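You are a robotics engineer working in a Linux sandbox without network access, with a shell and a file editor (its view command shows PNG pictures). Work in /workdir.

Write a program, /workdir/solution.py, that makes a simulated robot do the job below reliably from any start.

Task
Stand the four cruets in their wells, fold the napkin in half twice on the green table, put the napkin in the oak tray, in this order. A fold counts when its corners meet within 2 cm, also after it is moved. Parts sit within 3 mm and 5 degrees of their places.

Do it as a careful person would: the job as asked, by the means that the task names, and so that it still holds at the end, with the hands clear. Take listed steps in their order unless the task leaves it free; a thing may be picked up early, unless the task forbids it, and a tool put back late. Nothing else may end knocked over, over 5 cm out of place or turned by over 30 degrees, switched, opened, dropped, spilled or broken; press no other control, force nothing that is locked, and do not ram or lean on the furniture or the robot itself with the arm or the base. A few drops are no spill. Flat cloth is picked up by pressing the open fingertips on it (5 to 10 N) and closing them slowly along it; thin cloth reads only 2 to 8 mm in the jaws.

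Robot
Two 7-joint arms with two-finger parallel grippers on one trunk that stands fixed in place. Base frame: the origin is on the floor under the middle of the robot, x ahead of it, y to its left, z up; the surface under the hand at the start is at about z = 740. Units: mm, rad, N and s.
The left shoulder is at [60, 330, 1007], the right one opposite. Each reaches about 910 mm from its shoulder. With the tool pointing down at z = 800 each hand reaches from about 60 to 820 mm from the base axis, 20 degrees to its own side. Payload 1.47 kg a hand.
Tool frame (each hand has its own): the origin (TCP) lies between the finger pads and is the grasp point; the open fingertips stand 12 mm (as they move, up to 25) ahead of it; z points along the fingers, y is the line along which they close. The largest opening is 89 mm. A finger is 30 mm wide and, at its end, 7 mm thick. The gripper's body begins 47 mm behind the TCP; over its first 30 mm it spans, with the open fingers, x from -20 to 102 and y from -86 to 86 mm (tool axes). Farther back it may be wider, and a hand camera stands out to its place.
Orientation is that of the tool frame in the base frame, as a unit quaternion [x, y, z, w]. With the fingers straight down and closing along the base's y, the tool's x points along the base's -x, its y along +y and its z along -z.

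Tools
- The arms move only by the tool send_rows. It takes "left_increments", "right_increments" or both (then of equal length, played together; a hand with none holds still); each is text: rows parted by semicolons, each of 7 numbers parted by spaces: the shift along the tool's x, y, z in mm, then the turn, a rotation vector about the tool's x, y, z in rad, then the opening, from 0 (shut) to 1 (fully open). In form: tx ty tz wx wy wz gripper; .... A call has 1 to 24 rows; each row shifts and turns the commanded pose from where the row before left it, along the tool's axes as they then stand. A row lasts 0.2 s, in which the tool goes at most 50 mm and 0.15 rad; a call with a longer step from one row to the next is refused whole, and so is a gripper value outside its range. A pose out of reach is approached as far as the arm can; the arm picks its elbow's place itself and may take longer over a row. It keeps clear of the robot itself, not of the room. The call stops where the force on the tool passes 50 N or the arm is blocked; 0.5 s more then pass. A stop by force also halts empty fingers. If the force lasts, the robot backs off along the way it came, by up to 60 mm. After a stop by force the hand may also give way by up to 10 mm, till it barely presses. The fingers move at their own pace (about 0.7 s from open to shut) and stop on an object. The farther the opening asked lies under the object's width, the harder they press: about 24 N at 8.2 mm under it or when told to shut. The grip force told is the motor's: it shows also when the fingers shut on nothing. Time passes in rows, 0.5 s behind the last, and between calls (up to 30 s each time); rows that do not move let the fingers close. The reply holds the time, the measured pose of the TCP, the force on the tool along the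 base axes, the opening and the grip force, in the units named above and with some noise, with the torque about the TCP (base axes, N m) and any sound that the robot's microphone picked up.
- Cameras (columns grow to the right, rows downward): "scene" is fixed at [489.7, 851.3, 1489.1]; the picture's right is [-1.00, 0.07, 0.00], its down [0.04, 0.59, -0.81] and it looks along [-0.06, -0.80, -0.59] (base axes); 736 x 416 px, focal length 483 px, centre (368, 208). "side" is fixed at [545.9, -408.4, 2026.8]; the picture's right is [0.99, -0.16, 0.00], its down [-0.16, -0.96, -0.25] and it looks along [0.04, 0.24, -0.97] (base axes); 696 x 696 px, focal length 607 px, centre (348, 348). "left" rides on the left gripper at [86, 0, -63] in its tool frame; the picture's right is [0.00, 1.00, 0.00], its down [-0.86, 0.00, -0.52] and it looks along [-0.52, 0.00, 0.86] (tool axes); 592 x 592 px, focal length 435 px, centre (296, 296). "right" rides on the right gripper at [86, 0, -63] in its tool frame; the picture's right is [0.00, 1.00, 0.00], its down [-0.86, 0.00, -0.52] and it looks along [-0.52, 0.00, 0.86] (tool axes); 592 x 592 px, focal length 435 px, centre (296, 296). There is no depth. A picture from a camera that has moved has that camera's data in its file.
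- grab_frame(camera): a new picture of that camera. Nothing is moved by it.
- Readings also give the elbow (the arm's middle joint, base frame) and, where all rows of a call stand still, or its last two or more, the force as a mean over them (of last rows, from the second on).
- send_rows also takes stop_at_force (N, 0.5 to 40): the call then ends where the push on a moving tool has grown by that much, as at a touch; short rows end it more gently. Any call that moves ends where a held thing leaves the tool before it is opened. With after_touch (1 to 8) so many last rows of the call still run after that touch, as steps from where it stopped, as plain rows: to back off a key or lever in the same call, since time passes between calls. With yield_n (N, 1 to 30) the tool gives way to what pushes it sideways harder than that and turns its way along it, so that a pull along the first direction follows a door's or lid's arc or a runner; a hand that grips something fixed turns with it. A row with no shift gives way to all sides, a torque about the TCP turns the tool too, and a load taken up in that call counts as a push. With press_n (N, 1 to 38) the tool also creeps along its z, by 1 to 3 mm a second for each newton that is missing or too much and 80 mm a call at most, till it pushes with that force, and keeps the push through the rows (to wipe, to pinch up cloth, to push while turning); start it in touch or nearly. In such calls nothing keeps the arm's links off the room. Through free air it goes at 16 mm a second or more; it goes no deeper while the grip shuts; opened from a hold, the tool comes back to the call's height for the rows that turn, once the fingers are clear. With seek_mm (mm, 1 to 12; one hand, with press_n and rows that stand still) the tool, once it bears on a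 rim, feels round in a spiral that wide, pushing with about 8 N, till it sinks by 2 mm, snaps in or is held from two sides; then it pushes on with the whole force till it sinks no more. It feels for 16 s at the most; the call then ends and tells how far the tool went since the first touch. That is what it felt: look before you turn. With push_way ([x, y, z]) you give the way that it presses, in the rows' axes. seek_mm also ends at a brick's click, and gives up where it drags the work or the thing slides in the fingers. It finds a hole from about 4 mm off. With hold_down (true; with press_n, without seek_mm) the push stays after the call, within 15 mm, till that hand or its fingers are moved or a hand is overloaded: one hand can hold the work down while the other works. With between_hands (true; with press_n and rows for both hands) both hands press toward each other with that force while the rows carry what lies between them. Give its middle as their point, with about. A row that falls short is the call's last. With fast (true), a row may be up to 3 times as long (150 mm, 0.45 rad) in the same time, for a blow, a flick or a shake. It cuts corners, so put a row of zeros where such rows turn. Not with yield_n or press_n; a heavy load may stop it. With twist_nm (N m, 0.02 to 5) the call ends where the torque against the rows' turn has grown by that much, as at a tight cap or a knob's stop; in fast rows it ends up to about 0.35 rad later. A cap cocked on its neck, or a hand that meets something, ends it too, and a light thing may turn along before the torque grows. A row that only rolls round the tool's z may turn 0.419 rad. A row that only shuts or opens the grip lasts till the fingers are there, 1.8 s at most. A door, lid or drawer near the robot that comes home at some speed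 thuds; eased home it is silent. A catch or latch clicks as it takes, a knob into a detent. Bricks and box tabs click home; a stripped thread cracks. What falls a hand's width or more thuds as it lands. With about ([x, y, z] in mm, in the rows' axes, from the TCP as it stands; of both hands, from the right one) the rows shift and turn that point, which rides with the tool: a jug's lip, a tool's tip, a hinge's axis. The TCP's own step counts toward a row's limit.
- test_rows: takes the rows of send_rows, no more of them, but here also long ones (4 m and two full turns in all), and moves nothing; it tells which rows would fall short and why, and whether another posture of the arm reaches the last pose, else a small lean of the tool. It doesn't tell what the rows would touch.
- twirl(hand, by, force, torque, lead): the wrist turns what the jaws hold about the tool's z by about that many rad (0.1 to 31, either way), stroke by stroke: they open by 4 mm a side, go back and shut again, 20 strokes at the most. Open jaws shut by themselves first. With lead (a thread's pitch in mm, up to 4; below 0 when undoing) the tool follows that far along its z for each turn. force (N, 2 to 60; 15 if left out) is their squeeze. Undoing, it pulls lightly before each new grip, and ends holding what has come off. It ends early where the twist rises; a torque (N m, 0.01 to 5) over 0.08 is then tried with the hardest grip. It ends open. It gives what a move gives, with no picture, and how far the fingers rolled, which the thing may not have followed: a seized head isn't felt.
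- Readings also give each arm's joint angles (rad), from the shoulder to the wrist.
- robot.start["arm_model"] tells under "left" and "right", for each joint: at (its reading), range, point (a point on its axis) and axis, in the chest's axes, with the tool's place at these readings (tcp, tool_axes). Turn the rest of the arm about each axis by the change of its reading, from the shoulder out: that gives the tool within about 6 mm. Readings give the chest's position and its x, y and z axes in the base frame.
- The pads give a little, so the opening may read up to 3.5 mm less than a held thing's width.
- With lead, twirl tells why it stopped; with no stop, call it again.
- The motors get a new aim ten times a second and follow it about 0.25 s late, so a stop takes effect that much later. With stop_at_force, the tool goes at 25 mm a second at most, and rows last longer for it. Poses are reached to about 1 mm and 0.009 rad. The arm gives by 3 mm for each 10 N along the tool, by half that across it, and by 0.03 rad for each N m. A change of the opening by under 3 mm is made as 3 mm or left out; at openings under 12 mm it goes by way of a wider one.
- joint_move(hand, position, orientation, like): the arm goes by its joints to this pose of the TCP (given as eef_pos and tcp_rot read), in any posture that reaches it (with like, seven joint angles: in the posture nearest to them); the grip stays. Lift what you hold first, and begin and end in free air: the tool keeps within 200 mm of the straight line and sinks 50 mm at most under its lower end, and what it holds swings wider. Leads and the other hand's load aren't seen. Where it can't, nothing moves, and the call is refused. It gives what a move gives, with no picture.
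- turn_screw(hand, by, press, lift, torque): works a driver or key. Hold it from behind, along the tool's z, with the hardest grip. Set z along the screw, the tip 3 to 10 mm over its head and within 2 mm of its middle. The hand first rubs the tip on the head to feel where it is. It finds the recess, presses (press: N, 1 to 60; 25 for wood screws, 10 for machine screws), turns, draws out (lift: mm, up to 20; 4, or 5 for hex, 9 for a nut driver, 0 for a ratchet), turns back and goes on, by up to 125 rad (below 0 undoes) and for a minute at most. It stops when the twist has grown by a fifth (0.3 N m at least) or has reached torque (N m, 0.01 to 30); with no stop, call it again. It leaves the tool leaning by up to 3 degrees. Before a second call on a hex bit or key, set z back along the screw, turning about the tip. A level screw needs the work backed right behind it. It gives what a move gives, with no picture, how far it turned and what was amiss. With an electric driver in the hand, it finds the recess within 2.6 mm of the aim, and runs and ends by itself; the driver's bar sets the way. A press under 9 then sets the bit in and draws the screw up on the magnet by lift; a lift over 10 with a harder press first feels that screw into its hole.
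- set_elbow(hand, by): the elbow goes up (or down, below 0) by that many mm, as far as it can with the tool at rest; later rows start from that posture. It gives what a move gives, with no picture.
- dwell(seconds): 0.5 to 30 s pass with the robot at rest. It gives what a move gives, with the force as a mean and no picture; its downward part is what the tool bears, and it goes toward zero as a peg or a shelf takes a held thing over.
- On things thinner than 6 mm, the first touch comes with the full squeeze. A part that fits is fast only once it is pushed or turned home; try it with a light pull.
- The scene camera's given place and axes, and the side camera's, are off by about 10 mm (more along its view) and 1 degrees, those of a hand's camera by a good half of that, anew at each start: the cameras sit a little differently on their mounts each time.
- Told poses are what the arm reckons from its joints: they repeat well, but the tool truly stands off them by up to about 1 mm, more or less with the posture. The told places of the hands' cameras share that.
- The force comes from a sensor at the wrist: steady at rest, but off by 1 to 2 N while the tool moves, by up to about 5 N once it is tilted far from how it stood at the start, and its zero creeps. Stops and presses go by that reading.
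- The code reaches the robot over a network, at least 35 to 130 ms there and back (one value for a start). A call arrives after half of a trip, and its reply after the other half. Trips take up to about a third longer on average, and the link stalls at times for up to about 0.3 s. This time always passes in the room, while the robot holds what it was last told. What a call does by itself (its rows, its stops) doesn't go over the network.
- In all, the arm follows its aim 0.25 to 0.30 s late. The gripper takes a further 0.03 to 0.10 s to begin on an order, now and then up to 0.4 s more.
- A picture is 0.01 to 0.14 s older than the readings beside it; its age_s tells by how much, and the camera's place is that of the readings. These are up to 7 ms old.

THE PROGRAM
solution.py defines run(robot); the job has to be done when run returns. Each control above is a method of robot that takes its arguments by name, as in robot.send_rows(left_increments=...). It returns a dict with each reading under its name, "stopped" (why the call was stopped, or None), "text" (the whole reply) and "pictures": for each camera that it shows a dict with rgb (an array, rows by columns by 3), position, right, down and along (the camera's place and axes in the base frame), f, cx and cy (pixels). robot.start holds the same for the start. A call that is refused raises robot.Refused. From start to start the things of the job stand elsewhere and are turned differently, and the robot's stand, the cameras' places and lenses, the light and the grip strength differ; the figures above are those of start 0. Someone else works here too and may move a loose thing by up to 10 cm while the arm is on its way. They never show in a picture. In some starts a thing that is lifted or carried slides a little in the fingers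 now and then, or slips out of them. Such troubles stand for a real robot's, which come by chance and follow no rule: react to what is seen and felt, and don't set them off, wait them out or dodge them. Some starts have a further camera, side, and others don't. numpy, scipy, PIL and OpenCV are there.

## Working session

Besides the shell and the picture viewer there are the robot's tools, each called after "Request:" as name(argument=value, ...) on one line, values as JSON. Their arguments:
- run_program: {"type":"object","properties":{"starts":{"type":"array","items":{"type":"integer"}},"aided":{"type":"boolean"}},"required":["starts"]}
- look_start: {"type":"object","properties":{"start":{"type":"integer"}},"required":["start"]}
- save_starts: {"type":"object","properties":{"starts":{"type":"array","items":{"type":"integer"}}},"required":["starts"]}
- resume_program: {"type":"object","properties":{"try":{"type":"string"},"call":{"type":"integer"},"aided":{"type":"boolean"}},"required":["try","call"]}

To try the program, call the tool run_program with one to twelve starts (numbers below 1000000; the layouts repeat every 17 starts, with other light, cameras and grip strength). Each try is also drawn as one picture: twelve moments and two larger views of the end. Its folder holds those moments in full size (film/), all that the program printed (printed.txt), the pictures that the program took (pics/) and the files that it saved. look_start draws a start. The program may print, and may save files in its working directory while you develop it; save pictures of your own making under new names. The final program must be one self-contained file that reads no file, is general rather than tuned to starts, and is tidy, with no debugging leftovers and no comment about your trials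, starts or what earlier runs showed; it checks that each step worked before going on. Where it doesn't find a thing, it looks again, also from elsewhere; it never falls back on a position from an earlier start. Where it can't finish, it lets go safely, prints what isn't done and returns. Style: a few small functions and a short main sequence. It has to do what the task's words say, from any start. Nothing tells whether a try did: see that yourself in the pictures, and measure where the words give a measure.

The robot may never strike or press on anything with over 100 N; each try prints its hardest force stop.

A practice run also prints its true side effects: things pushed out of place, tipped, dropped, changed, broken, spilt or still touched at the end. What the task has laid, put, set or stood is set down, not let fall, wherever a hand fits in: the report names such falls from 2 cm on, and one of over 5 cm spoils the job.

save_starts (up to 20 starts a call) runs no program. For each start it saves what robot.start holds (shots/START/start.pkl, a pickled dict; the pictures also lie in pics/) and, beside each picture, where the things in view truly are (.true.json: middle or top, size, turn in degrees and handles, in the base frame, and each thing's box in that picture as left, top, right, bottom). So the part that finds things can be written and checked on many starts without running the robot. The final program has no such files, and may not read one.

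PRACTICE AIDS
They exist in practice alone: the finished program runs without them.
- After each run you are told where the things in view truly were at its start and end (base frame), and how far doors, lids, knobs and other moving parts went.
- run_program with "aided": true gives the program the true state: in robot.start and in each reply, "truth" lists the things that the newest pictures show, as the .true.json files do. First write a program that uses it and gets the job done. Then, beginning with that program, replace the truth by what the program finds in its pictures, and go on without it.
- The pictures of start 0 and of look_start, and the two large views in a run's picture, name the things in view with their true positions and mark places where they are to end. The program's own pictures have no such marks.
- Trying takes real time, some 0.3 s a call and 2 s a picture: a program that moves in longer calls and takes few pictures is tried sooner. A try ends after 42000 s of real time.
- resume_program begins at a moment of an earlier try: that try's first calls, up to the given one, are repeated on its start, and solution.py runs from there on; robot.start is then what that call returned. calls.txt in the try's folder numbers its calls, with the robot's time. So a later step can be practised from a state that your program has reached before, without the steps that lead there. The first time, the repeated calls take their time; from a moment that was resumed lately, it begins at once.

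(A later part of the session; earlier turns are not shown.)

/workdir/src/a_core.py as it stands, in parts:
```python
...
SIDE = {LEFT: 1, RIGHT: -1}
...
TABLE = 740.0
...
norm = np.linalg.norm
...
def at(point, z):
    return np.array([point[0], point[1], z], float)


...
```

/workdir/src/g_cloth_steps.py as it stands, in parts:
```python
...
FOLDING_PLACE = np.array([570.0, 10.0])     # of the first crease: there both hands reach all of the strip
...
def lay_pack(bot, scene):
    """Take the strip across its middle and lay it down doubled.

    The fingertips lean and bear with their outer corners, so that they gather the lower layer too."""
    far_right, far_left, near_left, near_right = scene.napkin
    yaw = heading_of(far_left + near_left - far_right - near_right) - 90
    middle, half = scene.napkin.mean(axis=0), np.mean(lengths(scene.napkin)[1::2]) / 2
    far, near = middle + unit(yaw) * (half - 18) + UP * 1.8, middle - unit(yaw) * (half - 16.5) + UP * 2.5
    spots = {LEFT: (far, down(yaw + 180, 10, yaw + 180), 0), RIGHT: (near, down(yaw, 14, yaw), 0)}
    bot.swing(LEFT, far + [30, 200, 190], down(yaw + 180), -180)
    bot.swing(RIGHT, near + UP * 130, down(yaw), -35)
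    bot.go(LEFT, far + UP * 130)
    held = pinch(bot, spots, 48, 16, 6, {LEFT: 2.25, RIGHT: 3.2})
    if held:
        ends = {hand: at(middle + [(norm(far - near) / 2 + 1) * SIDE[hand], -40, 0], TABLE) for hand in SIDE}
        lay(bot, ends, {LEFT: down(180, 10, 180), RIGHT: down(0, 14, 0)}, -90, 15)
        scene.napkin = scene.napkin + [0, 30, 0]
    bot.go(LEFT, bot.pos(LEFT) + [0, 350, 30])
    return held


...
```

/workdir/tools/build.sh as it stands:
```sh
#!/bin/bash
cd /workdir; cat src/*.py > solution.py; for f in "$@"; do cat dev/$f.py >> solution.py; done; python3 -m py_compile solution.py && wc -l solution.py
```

```bash
cd /workdir && python3 - <<'E'
p='src/g_cloth_steps.py'
s=open(p).read()
s=s.replace('''        ends = {hand: at(middle + [(norm(far - near) / 2 + 1) * SIDE[hand], -40, 0], TABLE) for hand in SIDE}
''','''        crease = np.array([FOLDING_PLACE[0] - 65, middle[1] - 40, TABLE])
        ends = {hand: crease + [(norm(far - near) / 2 + 1) * SIDE[hand], 0, 0] for hand in SIDE}
''')
s=s.replace('''        scene.napkin = scene.napkin + [0, 30, 0]
''','''        scene.napkin = np.array([crease + [0, 70, 0]] * 4)
''')
open(p,'w').write(s)
E
tools/build.sh; cat src/b_view.py src/c_tray.py src/d_cruet.py
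```

```text
1199 solution.py


# ---------------------------------------------------------------- seeing

class View:
    """A picture of a hand's camera. mount corrects the camera's told place (mm) and axes (mrad)."""

    def __init__(self, picture, mount):
        self.picture, self.mount = picture, mount
        self.told = np.array([picture["right"], picture["down"], picture["along"]], float)
        self.centre = np.array([picture["cx"], picture["cy"]]) - 0.5
        self.image = np.log(cv2.GaussianBlur(np.asarray(picture["rgb"], np.float32), (0, 0), 0.9) + 10)

    @property
    def eye(self):
        return self.picture["position"] + self.mount[:3] @ self.told

    @property
    def axes(self):
        return cv2.Rodrigues(self.mount[3:] / 1000)[0] @ self.told

    def pixels(self, points):
        seen = (points - self.eye) @ self.axes.T
        return self.centre + self.picture["f"] * seen[..., :2] / np.maximum(seen[..., 2:], 1)

    def cast(self, pixels, z):
        """Where the rays through these pixels meet the height z."""
        rays = (pixels - self.centre) / self.picture["f"] @ self.axes[:2] + self.axes[2]
        return self.eye + rays * ((z - self.eye[2]) / rays[..., 2])[..., None]

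    def grain(self, points):
        """The size of a pixel at these points."""
        return norm(points - self.eye, axis=-1, keepdims=True) / self.picture["f"]

    def colours(self, points):
        """Log of red, green and blue at these points; nan outside of the picture."""
        pixels = self.pixels(points).astype(np.float32).reshape(-1, 2)
        padded = np.resize(pixels, (len(pixels) // 1000 + 1, 1000, 2))
        found = cv2.remap(self.image, padded, None, cv2.INTER_LINEAR, borderValue=(np.nan,) * 3)
        return found.reshape(-1, 3)[:len(pixels)].reshape(points.shape)

    def contrast(self, points, normals, width):
        """How much the colour changes across an outline, between width before and behind it."""
        change = self.colours(points + normals * width) - self.colours(points - normals * width)
        return np.nan_to_num(norm(change, axis=-1))

    def edges(self, points, normals, reach):
        """The pixel and the strength of the clearest edge within reach pixels of each point."""
        steps = np.arange(-reach, reach + 0.1, 0.25)[:, None, None]
        normals = normals * self.grain(points)
        strength = self.contrast(points + normals * steps, normals, 1.0)
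        best = np.argmax(strength * (1 - 0.3 * (steps[..., 0] / reach) ** 2), axis=0)
        inside = (best > 0) & (best < len(steps) - 1)
        return self.pixels(points + normals * steps[best, 0]), strength[best, np.arange(len(best))] * inside


def fit(views, outline, guess, spread, reaches=(6, 3, 2)):
    """Move outline(view, values) -> (points, normals) onto the edges in the views.

    spread tells how far each value may be off. Gives the values and the share of the outline that was seen."""
    values = np.array(guess, float)
    for reach in reaches:
        found = [view.edges(*outline(view, values), reach) for view in views]

        def misses(trial):
            parts = []
            for view, (pixels, _) in zip(views, found):
                points, normals = outline(view, trial)
                parts.append(np.sum((view.cast(pixels, points[:, 2]) - points) * normals / view.grain(points), axis=1))
            return np.concatenate(parts)
        strength = np.concatenate([strength for _, strength in found])
        weight = np.clip(strength / 0.2, 0, 1)
        values = least_squares(lambda trial: np.r_[weight * np.arcsinh(misses(trial) * 2), (trial - guess) / spread],
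                               values, loss="cauchy", max_nfev=12).x
    return values, np.mean((np.abs(misses(values)) < 1.2) & (strength > 0.05))


def grid(centre, half, step):
    """Points of a level square around a point, as rows (along x) by columns (along y)."""
    steps = np.arange(-half, half + step / 2, step)
    return centre + np.stack(np.broadcast_arrays(steps[:, None], steps, 0.0), axis=-1)


def circle(count):
    return np.array([unit(angle) for angle in np.arange(count) * 360 / count])


def on_tray(tray, ahead, left, z):
    """A point given from the middle of the tray (x, y, yaw), whose wells lie ahead."""
    return at(tray, z) + unit(tray[2]) * ahead + unit(tray[2] + 90) * left


def well_of(tray, cruet):
    return on_tray(tray, WELLS_AHEAD, cruet.well, RIM)


def ground_at(tray, points):
    """The height of what things at these points stand on."""
    offsets = points[..., :2] - tray[:2]
    inside = [abs(offsets @ unit(tray[2] + 90 * side)[:2]) < TRAY_SIZE[side] / 2 for side in (0, 1)]
    return np.where(np.all(inside, axis=0), FLOOR, TABLE)


def rims(tray, cruets=CRUETS, count=48):
    ring = circle(count)
    return (np.concatenate([well_of(tray, cruet) + ring * (cruet.radius + 1) for cruet in cruets]),
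            np.tile(ring, (len(cruets), 1)))


def darkest_inside(view, points, normals, half, step):
    """The shift that puts an outline around something darker, and how well it does."""
    shifts = grid(np.zeros(3), half, step).reshape(-1, 1, 3)
    inside, outside = (view.colours(points + shifts + normals * side * 2).mean(axis=-1) for side in (-1, 1))
    score = np.nan_to_num(np.clip(outside - inside, -0.25, 0.25)).mean(axis=1)
    return shifts[score.argmax(), 0], score.max()


def spot_rectangle(view, feature, size, z, yaws):
    """The rectangle in which feature(colours) stands out most from its border: how much, and (x, y, yaw)."""
    points, patch = grid(at(view.cast(view.centre, z), z), 450, 5.0), grid(np.zeros(3), 280, 5.0)
    values, best = np.nan_to_num(feature(view.colours(points))), (-np.inf,)
    for yaw in yaws:
        out = np.maximum(abs(patch @ unit(yaw)) - size[0] / 2, abs(patch @ unit(yaw + 90)) - size[1] / 2)
        inner, border = out < 0, (out > 5) & (out < 35)
        score = cv2.filter2D(values, -1, inner / inner.sum() - border / border.sum(), borderType=cv2.BORDER_CONSTANT)
        best = max(best, (score.max(), *points.reshape(-1, 3)[score.argmax()][:2], yaw))
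    return best[0], np.array(best[1:])


def tray_outline(view, tray):
    """The tray's edges against the table: the foot of the sides that face the camera, the top of the others."""
    parts = []
    for side in range(4):
        out, along = unit(tray[2] + 90 * side), unit(tray[2] + 90 * side + 90)
        middle = at(tray, RIM) + out * TRAY_SIZE[side % 2] / 2
        middle[2] = TABLE if (view.eye - middle) @ out > 0 else RIM
        points = middle + np.outer(np.linspace(-0.45, 0.45, 30) * TRAY_SIZE[1 - side % 2], along)
        parts.append((points, np.tile(out, (30, 1))))
    return np.concatenate(parts, axis=1)


def spot_tray(view, yaw=None):
    """The tray as (x, y, yaw), or None. Its empty wells tell which way it lies, unless a former yaw does."""
    def wood(colours):
        return np.clip((colours[..., 0] - colours[..., 1]) / 0.25 - 0.4, -1, 1)
    score, tray = spot_rectangle(view, wood, TRAY_SIZE, RIM, np.arange(-90, 90, 3) + (yaw or 0))
    if score < 0.8:
        return None
    tray = fit([view], tray_outline, tray, np.array([8, 8, 3]), (12, 6, 3))[0]
    if yaw is not None:
        return tray
    guesses = tray, tray + [0, 0, 180]
    matches = [darkest_inside(view, *rims(guess, count=16), 24, 2) for guess in guesses]
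    choice = np.argmax([score for _, score in matches])
    return guesses[choice] + matches[choice][0] if matches[choice][1] > 0.06 else None


def calibrate(views, sightings, outline, guess):
    """Fit the values of an outline and the camera's place on its hand together; None if they do not fit.

    sightings are (view, point as that view shows it, function of the values that gives the point)."""
    mount, count = views[0].mount, len(guess)
    start, spread = np.r_[guess, mount], np.r_[np.full(count, 15), 6, 6, 9, 8, 8, 8]
    pixels = [view.pixels(point) for view, point, _ in sightings]

    def misses(values):
        mount[:] = values[count:]
        parts = [view.cast(pixel, point[2]) - where(values) for (view, point, where), pixel in zip(sightings, pixels)]
        return np.r_[np.ravel(parts) / 2, (values - start) / spread]

    def mounted(view, values):
        mount[:] = values[count:]
        return outline(view, values)
    values, share = fit(views, mounted, least_squares(misses, start, loss="soft_l1").x, spread, (10, 6, 3, 2))
    mount[:] = (values if share > 0.65 else start)[count:]
    return values[:count] if share > 0.65 else None


def fit_tray(views, tray):
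    """The tray's exact place from several views of its empty wells; this also calibrates the camera."""
    sightings = [(view, well_of(tray, cruet) + darkest_inside(view, *rims(tray, [cruet]), 28, 1)[0],
                  lambda values, cruet=cruet: well_of(values, cruet))
                 for view in views if view.eye[2] > RIM + 180 for cruet in CRUETS]
    return calibrate(views, sightings, lambda _, values: rims(values), tray)


def fit_well(view, tray, cruet):
    """The tray, shifted so that this cruet's well lies where the view shows it. None if it is not near."""
    shift, darkness = darkest_inside(view, *rims(tray, [cruet]), 16, 1)
    tray, share = fit([view], lambda _, values: rims(values, [cruet], 90), tray + shift, np.array([3, 3, 0.001]))
    return tray if darkness > 0.08 and share > 0.6 else None


def around(view, feet, radius, height, angle, axis=UP):
    """Points on cylinders that rise from feet, by the angle from the camera's side; and their normals."""
    side = np.cross(axis, view.eye - feet)[..., None, :]
    side, angle = side / norm(side, axis=-1, keepdims=True), np.radians(np.reshape(angle, (-1, 1)))
    normals = np.cross(side, axis) * np.cos(angle) + side * np.sin(angle)
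    return feet[..., None, :] + normals * np.reshape(radius, (-1, 1)) + axis * np.reshape(height, (-1, 1)), normals


def silhouette(view, cruet, feet, count=10):
    """The edges that a standing cruet shows: foot, sides, top and the rim of a shaker's cap."""
    front, whole = np.linspace(-70, 70, count), np.arange(2 * count) * 180 / count
    graze = np.degrees(np.arccos(min(0.9, cruet.radius / np.median(norm((view.eye - feet)[..., :2], axis=-1)))))
    parts = [(cruet.radius, 2.0, front), (cruet.top, cruet.height, whole)]
    parts += [(cruet.radius, np.linspace(8, cruet.shoulder, count), angle) for angle in (-graze, graze)]
    if cruet.shaker:
        parts += [(cruet.radius, cruet.shoulder, whole * 0.75 - 128), (cruet.radius, cruet.shoulder - 8, front)]
    else:
        parts += [(cruet.radius, cruet.shoulder, side * np.linspace(95, 120, count // 3)) for side in (-1, 1)]
    return around(view, feet, *np.concatenate([np.broadcast_arrays(*part) for part in parts], axis=1))


def fallen_silhouette(view, cruet, feet, axis):
    """The edges that a cruet on its side shows: its flanks, both ends and the rim of its cap or cork."""
    heights = np.linspace(4, cruet.height - 5, 9)
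    radii = np.interp(heights, [cruet.shoulder, cruet.shoulder + 22], [cruet.radius, cruet.top])
    flanks = [around(view, feet, radii, heights, np.full(9, angle), axis) for angle in (-87, 87)]
    rim = (cruet.radius, cruet.height - 12, 12) if cruet.shaker else (cruet.top, cruet.height - 12, 5)
    rings = [around(view, feet, radius, height, np.linspace(-60, 60, count), axis)[0]
             for radius, height, count in ((cruet.radius, 0, 6), (cruet.top, cruet.height, 5), rim)]
    return np.concatenate(flanks + [(points, np.broadcast_to(axis, points.shape)) for points in rings], axis=-2)


def edge_share(view, points, normals):
    """The share of an outline that the picture shows."""
    width, tangents = 1.6 * np.maximum(1, view.grain(points)), np.gradient(points, axis=-2)
    across = view.contrast(points, normals, width)
    along = view.contrast(points, tangents / norm(tangents, axis=-1, keepdims=True), width)
    in_view = np.maximum(np.sum(across > 0, axis=-1), 0.8 * across.shape[-1])
    return np.tanh(np.maximum(across - along, 0) / 0.15).sum(axis=-1) / in_view


def outlined(view, cruet, feet):
    return edge_share(view, *silhouette(view, cruet, feet, 6))


def coloured(view, cruet, feet, axis=UP):
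    """How well the colours fit this cruet at each of the places, from 0 to 1. Backlit, white looks grey."""
    def colours(radius, height, angle):
        return view.colours(around(view, feet, radius, height, angle, axis)[0])
    body = np.median(colours(cruet.radius, np.repeat([24, 35, 46], 3), np.tile([-40, 0, 40], 3)), axis=-2)
    light = np.mean(body - np.median(colours(cruet.radius + 12, 0, np.linspace(-100, 100, 9)), axis=-2), axis=-1)
    glint = colours(cruet.radius - 2, cruet.height - 2, np.linspace(-90, 90, 13)).mean(axis=-1).max(axis=-1)
    red, yellow = body[:, 0] - body[:, 1], body[:, 1] - body[:, 2]
    shaker = [0.45 - red, 0.45 - yellow, glint - np.median(view.image) + 0.3]
    margins = {"white": [light + 0.6, *shaker], "black": [-light, *shaker],
               "red": [red - 0.02, 0.5 - yellow], "yellow": [yellow - 0.2, 0.45 - red]}[cruet.colour]
    return np.nan_to_num(np.clip(np.min(margins, axis=0) / 0.2, 0, 1))


def likeness(views, cruet, feet):
    """How much the pictures look like this cruet standing at each of the places, from 0 to 1."""
    score = np.zeros(len(feet))
    for view in views:
        top = view.contrast(*around(view, feet, cruet.top + 1, cruet.height, np.arange(8) * 45), 5)
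        likely = top.mean(axis=-1) > 0.1
        if likely.any():
            score[likely] += outlined(view, cruet, feet[likely]) * coloured(view, cruet, feet[likely])
    return score / len(views)


def spot_cruet(views, cruet, feet):
    """The foot of a cruet that stands at or near one of these places. None if it is not seen."""
    score = likeness(views, cruet, feet)
    if score.max(initial=0) < 0.56 - 0.06 * len(views):
        return None
    return fit(views, lambda view, foot: silhouette(view, cruet, foot), feet[score.argmax()], np.array([4, 4, 0.01]))[0]


def fallen_likeness(views, cruet, feet, axis):
    """How much the pictures look like this cruet lying with its foot at each of the places, from 0 to 1."""
    score = np.zeros(len(feet))
    flanks = [view.contrast(*around(view, feet, cruet.radius, 25, [-90, 90], axis), 5) for view in views]
    likely = np.mean(np.minimum(flanks, 0.2), axis=(0, 2)) > 0.14
    if likely.any():
        for view in views:
            share = edge_share(view, *fallen_silhouette(view, cruet, feet[likely], axis))
            score[likely] += share * coloured(view, cruet, feet[likely], axis)
    return score / len(views)


def spot_fallen(views, cruet, places):
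    """The foot (None if there is none) and the heading of the top of a cruet that lies at one of these places."""
    def best(middles, headings):
        scores = np.array([fallen_likeness(views, cruet, middles - unit(way) * 30, unit(way)) for way in headings])
        way, middle = np.unravel_index(scores.argmax(), scores.shape)
        return scores.max(), middles[middle], headings[way]
    _, middle, heading = best(places + UP * cruet.radius, np.arange(0, 360, 10))
    either_way = np.add.outer([heading, heading + 180], np.arange(-12, 13, 3)).ravel()
    score, middle, heading = best(grid(middle, 9, 1.0).reshape(-1, 3), either_way)
    lies = score > max(0.55, likeness(views, cruet, places).max())
    return middle - unit(heading) * 30 if lies else None, heading


def fit_cruets(views, places):
    """Calibrate a camera on the cruets that all of its views show; tells whether that worked."""
    found = {cruet: [spot_cruet([view], cruet, places) for view in views] for cruet in CRUETS}
    found = [(cruet, feet) for cruet, feet in found.items()
             if all(foot is not None for foot in feet) and np.ptp(feet, axis=0).max() < 50]
    if len(found) < 2:
        return False
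    sightings = [(view, foot, lambda values, i=i: at(values[2 * i:], TABLE))
                 for i, (_, feet) in enumerate(found) for view, foot in zip(views, feet)]

    def outline(view, values):
        parts = [silhouette(view, cruet, at(values[2 * i:], TABLE)) for i, (cruet, _) in enumerate(found)]
        return np.concatenate(parts, axis=1)
    return calibrate(views, sightings, outline, np.ravel([np.mean(feet, axis=0)[:2] for _, feet in found])) is not None


def fit_foot(view, cruet, foot):
    """The foot of a cruet between the fingers, by its edges alone."""
    feet = grid(foot, 12, 1.5).reshape(-1, 3)
    score = outlined(view, cruet, feet) - 0.012 * norm(feet - foot, axis=1)
    return fit([view], lambda _, values: silhouette(view, cruet, values, 14), feet[score.argmax()],
               np.array([3, 3, 0.01]), (8, 5, 3))[0]


def fit_sunk(view, cruet, foot):
    """The foot of a held cruet that may have slid down in the fingers."""
    feet, front = foot - UP * np.arange(-3.0, 36)[:, None], np.linspace(-45, 45, 9)
    body = view.colours(around(view, foot, cruet.radius, 8, front)[0])
    inside, outside = (norm(view.colours(around(view, feet, cruet.radius + side, 2, front)[0]) - body, axis=-1)
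                       for side in (-1.5, 1.5))
    score = outlined(view, cruet, feet) + np.mean(np.minimum(outside, 0.4) - np.minimum(inside, 0.4), axis=-1)
    return fit([view], lambda _, values: silhouette(view, cruet, values, 14), feet[score.argmax()],
               np.array([0.03, 0.03, 3]), (4, 3))[0]


def stands_in(view, cruet, well):
    """Whether what shows above the well is this cruet, upright and sunk to the floor."""
    sunk = RIM - FLOOR - 2
    showing = replace(cruet, shoulder=cruet.shoulder - sunk, height=cruet.height - sunk)
    feet = grid(at(well, FLOOR + sunk), 14, 1.0).reshape(-1, 3)
    score = outlined(view, showing, feet)
    foot = feet[score.argmax()]
    top = edge_share(view, *around(view, foot, showing.top, showing.height, np.arange(0, 360, 18)))
    return min(score.max(), top) > 0.55 and norm((foot - well)[:2]) < 8
```

```bash
cd /workdir && cat src/f_cruet_steps.py
```

```text
# ---------------------------------------------------------------- the cruets

GRASP = 50.0            # height of the grip above a cruet's foot
LYING_GRASP = 33.0      # and above the table, when it has fallen over
SLIDE = 10.0            # a cruet that has slid farther than this in the fingers is set down and gripped anew
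WELL_TUCK = 130.0       # keeps the right elbow off the wall behind the tray
TRAY_LOOKOUTS = PARK[RIGHT][0], (560, -130, 1100), (450, -60, 1120)
CRUET_LOOKOUTS = ((500, 100, 1120), 90), ((500, 400, 1100), 270)
SEARCH = (400, 300), (650, 300), (450, 20), (700, 20)
TIPPING_WRIST = np.array([345.0, -10.0, 0.0])       # above this place the right wrist can lay the hand nearly level


def find_tray(bot, scene):
    """Look for the tray from high up; gives the view that shows it."""
    known = scene.tray is not None
    for pos in ([on_tray(scene.tray, 70, 100, 1080)] if known else []) + list(TRAY_LOOKOUTS):
        view = bot.look_from(RIGHT, pos, -90, PARK[RIGHT][2])
        tray = spot_tray(view, scene.tray[2] if known else None)
        if tray is not None:
            scene.tray = tray
            return view
    raise Failed("the tray is not to be seen")


def measure_tray(bot, scene):
    """Circle the empty wells with the right hand's camera."""
    for _ in range(3):
        find_tray(bot, scene)
        yaw, views = scene.tray[2], []
        bot.swing(RIGHT, on_tray(scene.tray, WELLS_AHEAD, 30, 930), down(yaw - 90), WELL_TUCK)
        for ahead, left, z, turn in ((0, 30, 930, -90), (-30, 0, 930, -180), (0, -30, 930, -260), (0, 30, 840, -260),
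                                     (0, 0, 840, -175), (0, 0, 840, -90)):
            bot.go(RIGHT, on_tray(scene.tray, WELLS_AHEAD + ahead, left, z), down(yaw + turn))
            views.append(bot.look(RIGHT))
        tray = fit_tray(views, scene.tray)
        if tray is not None:
            scene.tray = tray
            return
    raise Failed("the wells are not to be made out")


def distance(hand, points):
    return norm(points[..., :2] - SHOULDER[hand], axis=-1)


def hand_for(point):
    return RIGHT if distance(RIGHT, point) <= REACH else LEFT


def tuck_for(hand, point):
    return np.interp(point[1], [-150, 100], [WELL_TUCK, 60]) * (hand == RIGHT)


def room(points, others):
    """How far the nearest of the other cruets stands from these points, as far as that matters."""
    return min([norm((point - other)[:2]) for point in points for other in others] + [75])


def others_of(scene, cruet):
    """The places that the other cruets take up now or later."""
    return [*scene.feet.values(), *(well_of(scene.tray, other) for other in CRUETS if other != cruet)]


def places(scene, cruet, centre, half):
    """Where near centre this cruet may stand: on the table, off the leaflet behind the tray and off the others."""
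    feet = grid(at(centre, 0), half, 3.0).reshape(-1, 3)
    feet[:, 2] = ground_at(scene.tray, feet)
    ahead, left = (feet[:, :2] - scene.tray[:2]).T
    free = (ahead > -200) & (left > -130) & ((ahead < 250) | (left > 380)) & (distance(LEFT, feet) < 1100)
    for other in [foot for which, foot in scene.feet.items() if which != cruet]:
        free &= norm((feet - other)[:, :2], axis=1) > 25
    return feet[free]


def note_cruet(scene, cruet, views, centre, half):
    """Look for a standing cruet near centre; gives its foot, which the scene keeps, or None."""
    foot = spot_cruet(views, cruet, places(scene, cruet, centre, half))
    if foot is not None:
        scene.feet[cruet] = foot
    return foot


def survey_cruets(bot, scene):
    """See the cruets from both sides with the left hand's camera, which calibrates it too."""
    views = [bot.look_from(LEFT, *lookout) for lookout in CRUET_LOOKOUTS]
    middle = np.mean([view.eye for view in views], axis=0)
    fit_cruets(views, places(scene, None, middle, 330))
    for some in (views, views[:1], views[1:]):
        for cruet in reversed(CRUETS):
            if cruet not in scene.feet:
                note_cruet(scene, cruet, some, middle, 330)
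    scene.table = views[0]


def look_around(bot, scene, place):
    """Two views of a place, from either side of the arm's way to it."""
    hand = hand_for(place)
    bearing = heading_of(place[:2] - SHOULDER[hand])
    middle = at(SHOULDER[hand], 1050) + unit(bearing) * np.clip(distance(hand, place) - 40, 260, 540)
    middle[1] = max(middle[1], scene.tray[1] + 130)
    spots = [middle + unit(bearing + turn) * 90 for turn in (-90, 90)]
    return [bot.look_from(hand, spot, heading_of(place - spot), tuck_for(hand, spot)) for spot in spots]


def take_fallen(bot, cruet, hand, point, rot):
    """Grip a lying cruet and lift it; tells whether the hand holds it."""
    bot.park(OTHER[hand])
    bot.swing(hand, at(point, ALOFT), rot, tuck_for(hand, point))
    bot.go(hand, point + UP * 70, rot, 2 * cruet.radius + 20)
    if not bot.go(hand, point, stop_at_force=6):
        bot.grip([hand], [2 * cruet.radius + 4, 0])
    if not holds(bot, hand, cruet):
        bot.grip([hand], [2 * cruet.radius + 20])
    bot.go(hand, at(point, ALOFT))
    return holds(bot, hand, cruet)


def put_fallen(bot, cruet, hand, point, rot):
    """Bring the held cruet to the table and let go of it; gives the place."""
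    if not bot.swing(hand, at(point, ALOFT), rot, tuck_for(hand, point)):
        bot.go(hand, point + UP * 25, rot)
    if holds(bot, hand, cruet):
        bot.go(hand, point - UP * 10, stop_at_force=3, step=4)
    bot.grip([hand], [2 * cruet.radius + 4, 2 * cruet.radius + 20])
    bot.go(hand, at(bot.pos(hand), ALOFT))
    return bot.pos(hand)


def stand_up(bot, scene, cruet, point, heading):
    """Lay a fallen cruet in a free lane, its top ahead; or, where it lies so, take it aslant and tip it upright.

    Gives the place to look for it afterwards."""
    others = others_of(scene, cruet)
    free = max(range(-120, 21, 20), key=lambda y: min(abs(y - other[1]) for other in others))
    lane = np.array([490, free, TABLE + LYING_GRASP])

    def cost(yaw):
        roll = abs(wrap(yaw + 180 - heading_of(point[:2] - SHOULDER[hand_for(point)])))
        return max(roll, 120) - 2 * room([point - unit(yaw) * out for out in (50, 90)], others)
    if norm(point - lane) < 30 and abs(wrap(heading)) < 15:
        hand, taken, goal = RIGHT, down(heading + 180, 30, heading + 180), lane + [90, 0, 3]
        outward = heading_of(goal - TIPPING_WRIST)
        put = down(outward + 180, 60, outward)
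    else:
        yaw = min(heading, heading + 180, key=cost)
        hand, taken, goal, put = hand_for(point), down(yaw), lane, down(yaw - heading)
    return put_fallen(bot, cruet, hand, goal, put) if take_fallen(bot, cruet, hand, point, taken) else point


def find_cruet(bot, scene, cruet):
    """Search the table for a cruet, beginning where it was left, and stand it up if it has fallen over.

    Tells whether it stands. One that lies hard by the others has to wait until they are gone."""
    waiting = [at(place, TABLE) for place in (scene.left_at.get(cruet, SEARCH[1]), *SEARCH, scene.tray)]
    for _ in range(14):
        place = waiting.pop(0)
        views = look_around(bot, scene, place)
        foot, heading = spot_fallen(views, cruet, places(scene, cruet, place, 180))
        if foot is not None:
            point = foot + unit(heading) * 36 + UP * (LYING_GRASP - cruet.radius)
            if room([point], scene.feet.values()) < cruet.radius + 45:
                break
            scene.left_at[cruet] = at(stand_up(bot, scene, cruet, point, heading), TABLE)
            waiting[:0] = scene.left_at[cruet], place
        elif note_cruet(scene, cruet, views, place, 180) is not None:
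            return True
        if not waiting:
            break
    return False


def grasp_rotation(hand, foot, cruet, others):
    """Fingers and camera clear of the other cruets; leaning outward where the arm is at full stretch."""
    bearing, beyond = heading_of(foot[:2] - SHOULDER[hand]), distance(hand, foot) - REACH
    rolls = np.arange(-40, 41, 10) if beyond > 0 else np.arange(-130, 101, 10)

    def cost(yaw):
        across = unit(yaw + 90)
        fingers = room([foot + across * side * (cruet.radius + out) for side in (-1, 1) for out in (0, 30)], others)
        camera = room([foot - unit(yaw) * out for out in (40, 80)], others)
        return abs(wrap(yaw - (bearing + 180 if hand == LEFT else 270))) / 90 - fingers / 5 - min(camera, 50) / 20
    yaw = min(bearing + 180 + SIDE[hand] * rolls, key=cost)
    return down(yaw, beyond / 3 + 8 if beyond > 0 else 0, yaw + 180)


def holds(bot, hand, cruet):
    return abs(bot.gap(hand) - 2 * cruet.radius + 0.5) < 2.5


def foot_held(bot, hand, hold):
    return bot.pos(hand) + bot.rot(hand).apply(hold)


def approach(bot, scene, cruet, hand):
    """Bring the open hand over the cruet; tells whether it stands where it was last seen."""
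    foot = scene.feet.pop(cruet)
    rot = grasp_rotation(hand, foot, cruet, others_of(scene, cruet))
    bot.park(OTHER[hand])
    bot.swing(hand, at(foot, ALOFT + 15), rot, tuck_for(hand, foot))
    bot.go(hand, foot + UP * 122, rot, 2 * cruet.radius + 26)
    seen = note_cruet(scene, cruet, [bot.look(hand)], foot, 50)
    return seen is not None and norm(seen - foot) < 20


def take(bot, scene, cruet, hand):
    """Grip the cruet under the hand; gives its foot in the tool's frame, or None."""
    width, foot = 2 * cruet.radius, scene.feet.pop(cruet)
    bot.go(hand, foot + UP * 115)
    if not bot.go(hand, foot + UP * GRASP, stop_at_force=6):
        foot = fit_foot(bot.look(hand), cruet, foot)
        if not bot.go(hand, foot + UP * GRASP, stop_at_force=6):
            bot.grip([hand], [width + 4, 0])
        if holds(bot, hand, cruet):
            return bot.rot(hand).inv().apply(fit_foot(bot.look(hand), cruet, foot) - bot.pos(hand))
        bot.grip([hand], [width + 26])
    bot.go(hand, at(bot.pos(hand), ALOFT))
    return None


def secure(bot, hand, cruet, hold):
    """Whether the cruet is still squeezed and has not slid far."""
    if not holds(bot, hand, cruet) or bot.now[hand + "_grasp_force"] < 10:
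        return False
    foot = foot_held(bot, hand, hold)
    return foot[2] - fit_sunk(bot.look(hand), cruet, foot)[2] < SLIDE


def carry(bot, scene, cruet, hand, hold, goal, rot):
    """Take the held cruet to above a point, as low as the other things allow; tells whether that went well."""
    start = bot.pos(hand)
    way = np.linspace(start, goal, 50)[:, :2]
    crowded = any(norm(way - other[:2], axis=1).min() < 75 for other in scene.feet.values())
    z = ALOFT if crowded or ground_at(scene.tray, start) > TABLE else start[2] + 45
    if bot.go(hand, start + UP * 25) or not secure(bot, hand, cruet, hold):
        return False
    stopped = bot.go(hand, at(start, z)) or bot.go(hand, at(goal, z), rot, step=30)
    return not stopped and secure(bot, hand, cruet, hold)


def set_down(bot, scene, cruet, hand, hold):
    """Lower the cruet, if it is still between the fingers, until it stands; and let go."""
    if bot.gap(hand) > cruet.radius:
        foot = foot_held(bot, hand, hold)
        scene.feet[cruet] = at(foot, ground_at(scene.tray, foot))
        bot.go(hand, bot.pos(hand) + scene.feet[cruet] - foot - UP * 6, stop_at_force=4, step=4)
    bot.grip([hand], [2 * cruet.radius + 24])
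    bot.go(hand, at(bot.pos(hand), ALOFT))


def relay_spot(scene, foot):
    """An even, free place that both hands reach: not far from foot, but well off the edges of table and napkin."""
    spots = grid(np.array([450, 300, TABLE]), 200, 10.0).reshape(-1, 3)
    spots = spots[(distance(RIGHT, spots) < REACH - 15) & (distance(LEFT, spots) > 280)]
    rings = np.concatenate([circle(12) * radius for radius in (10, 25, 50, 80)])
    uneven = np.nan_to_num(scene.table.colours(spots[:, None] + rings).std(axis=1).max(axis=1), nan=1)
    crowding = sum(np.maximum(0, 90 - norm(spots - other, axis=1)) for other in scene.feet.values())
    return spots[np.argmin(norm(spots - foot, axis=1) + 3000 * uneven + 100 * crowding)]


def relay(bot, scene, cruet, hold):
    """The left hand sets its cruet down where the right hand reaches it."""
    foot = foot_held(bot, LEFT, hold)
    spot = relay_spot(scene, foot)
    before, after = (heading_of(point[:2] - SHOULDER[LEFT]) for point in (foot, spot))
    turn = Rot.from_euler("z", after - before, degrees=True)
    carry(bot, scene, cruet, LEFT, hold, spot + turn.apply(bot.pos(LEFT) - foot), turn * bot.rot(LEFT))
    set_down(bot, scene, cruet, LEFT, hold)


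def sink(bot, well, hold, feel):
    """Lower the held cruet into the well; tells whether it reached the floor. With feel, it may search on the rim."""
    def above_floor():
        return foot_held(bot, RIGHT, hold)[2] - FLOOR
    rot, lead = bot.rot(RIGHT), bot.rot(RIGHT).apply(hold)
    for _ in range(2):
        bot.go(RIGHT, well - lead + UP * 14, rot)
    bot.go(RIGHT, at(well, FLOOR - 8) - lead, rot, stop_at_force=5, step=3)
    before = np.inf
    while 3 < above_floor() < before - 1:
        before = above_floor()
        bot.grip([RIGHT], [0] * 8, press_n=10)
    if above_floor() > 4 and feel:
        bot.grip([RIGHT], [0] * 3, press_n=10, seek_mm=6)
    return above_floor() < 4


def beside_wells(scene):
    return on_tray(scene.tray, WELLS_AHEAD, 260, ALOFT)


def seat(bot, scene, cruet, hold):
    """Look at the well and at the held cruet and put one in the other; tells whether it is in.

    The hand comes from beside the tray, and goes back there with a cruet that does not go in."""
    for feel in (False, False, True):
        rot = down(scene.tray[2] - 90)
        if ground_at(scene.tray, bot.pos(RIGHT)) == TABLE or bot.pos(RIGHT)[2] > ALOFT + 50:
            bot.swing(RIGHT, beside_wells(scene), rot, WELL_TUCK)
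        if not holds(bot, RIGHT, cruet) or bot.go(RIGHT, at(well_of(scene.tray, cruet), ALOFT), rot):
            break
        view = bot.look(RIGHT)
        tray = fit_well(view, scene.tray, cruet)
        if tray is None:
            find_tray(bot, scene)
            continue
        slid = bot.rot(RIGHT).inv().apply(fit_sunk(view, cruet, foot_held(bot, RIGHT, hold)) - bot.pos(RIGHT))
        scene.tray = tray
        if norm(slid - hold) > SLIDE:
            break
        if sink(bot, well_of(tray, cruet), slid, feel):
            return True
        bot.go(RIGHT, at(bot.pos(RIGHT), ALOFT))
    if holds(bot, RIGHT, cruet):
        bot.go(RIGHT, beside_wells(scene))
    return False


def seen_in_well(bot, scene, cruet):
    well = well_of(scene.tray, cruet)
    bot.go(RIGHT, at(well, ALOFT), down(scene.tray[2] - 90))
    return stands_in(bot.look(RIGHT), cruet, well)


def insert(bot, scene, cruet, hold):
    """The right hand stands its cruet in the well; tells whether it is seen to stand there."""
    arrived = carry(bot, scene, cruet, RIGHT, hold, beside_wells(scene), down(scene.tray[2] - 90))
    if not (arrived and seat(bot, scene, cruet, hold)):
        set_down(bot, scene, cruet, RIGHT, hold)
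        return False
    bot.grip([RIGHT], [2 * cruet.radius + 16])
    bot.go(RIGHT, at(bot.pos(RIGHT), ALOFT))
    return seen_in_well(bot, scene, cruet)


def stand_cruet(bot, scene, cruet):
    """Bring a cruet from wherever it is to its well; tells whether that worked."""
    for _ in range(8):
        if cruet not in scene.feet and not find_cruet(bot, scene, cruet):
            break
        hand = hand_for(scene.feet[cruet])
        hold = take(bot, scene, cruet, hand) if approach(bot, scene, cruet, hand) else None
        if hold is not None and hand == LEFT:
            relay(bot, scene, cruet, hold)
        done = hold is not None and hand == RIGHT and insert(bot, scene, cruet, hold)
        scene.left_at[cruet] = bot.pos(hand)
        if done:
            return True
    return False


def stand_cruets(bot, scene):
    measure_tray(bot, scene)
    survey_cruets(bot, scene)
    seated = []
    for _ in range(3):
        seated += [cruet for cruet in CRUETS if cruet not in seated and stand_cruet(bot, scene, cruet)]
        bot.grip([RIGHT], [OPEN])
        view = find_tray(bot, scene)
        seated = [cruet for cruet in seated
                  if stands_in(view, cruet, well_of(scene.tray, cruet)) or seen_in_well(bot, scene, cruet)]
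        if len(seated) == len(CRUETS):
            return
    raise Failed("not in their wells: " + ", ".join(cruet.name for cruet in CRUETS if cruet not in seated))
```

```bash
cd /workdir && tools/build.sh && cp solution.py solution_v2.py && cp -r src src_bak_042 && awk 'length>120' solution.py | wc -l && grep -nE "truth|open\(|dev|print" solution.py && tail -3 solution.py
```

```text
1199 solution.py
0
1197:            print(f"Stopped: {trouble}. Not done: {'; '.join(name for _, name in STEPS[index:])}.")
1199:    print("The cruets stand in their wells and the folded napkin lies in the tray.")
            print(f"Stopped: {trouble}. Not done: {'; '.join(name for _, name in STEPS[index:])}.")
            return
    print("The cruets stand in their wells and the folded napkin lies in the tray.")
```

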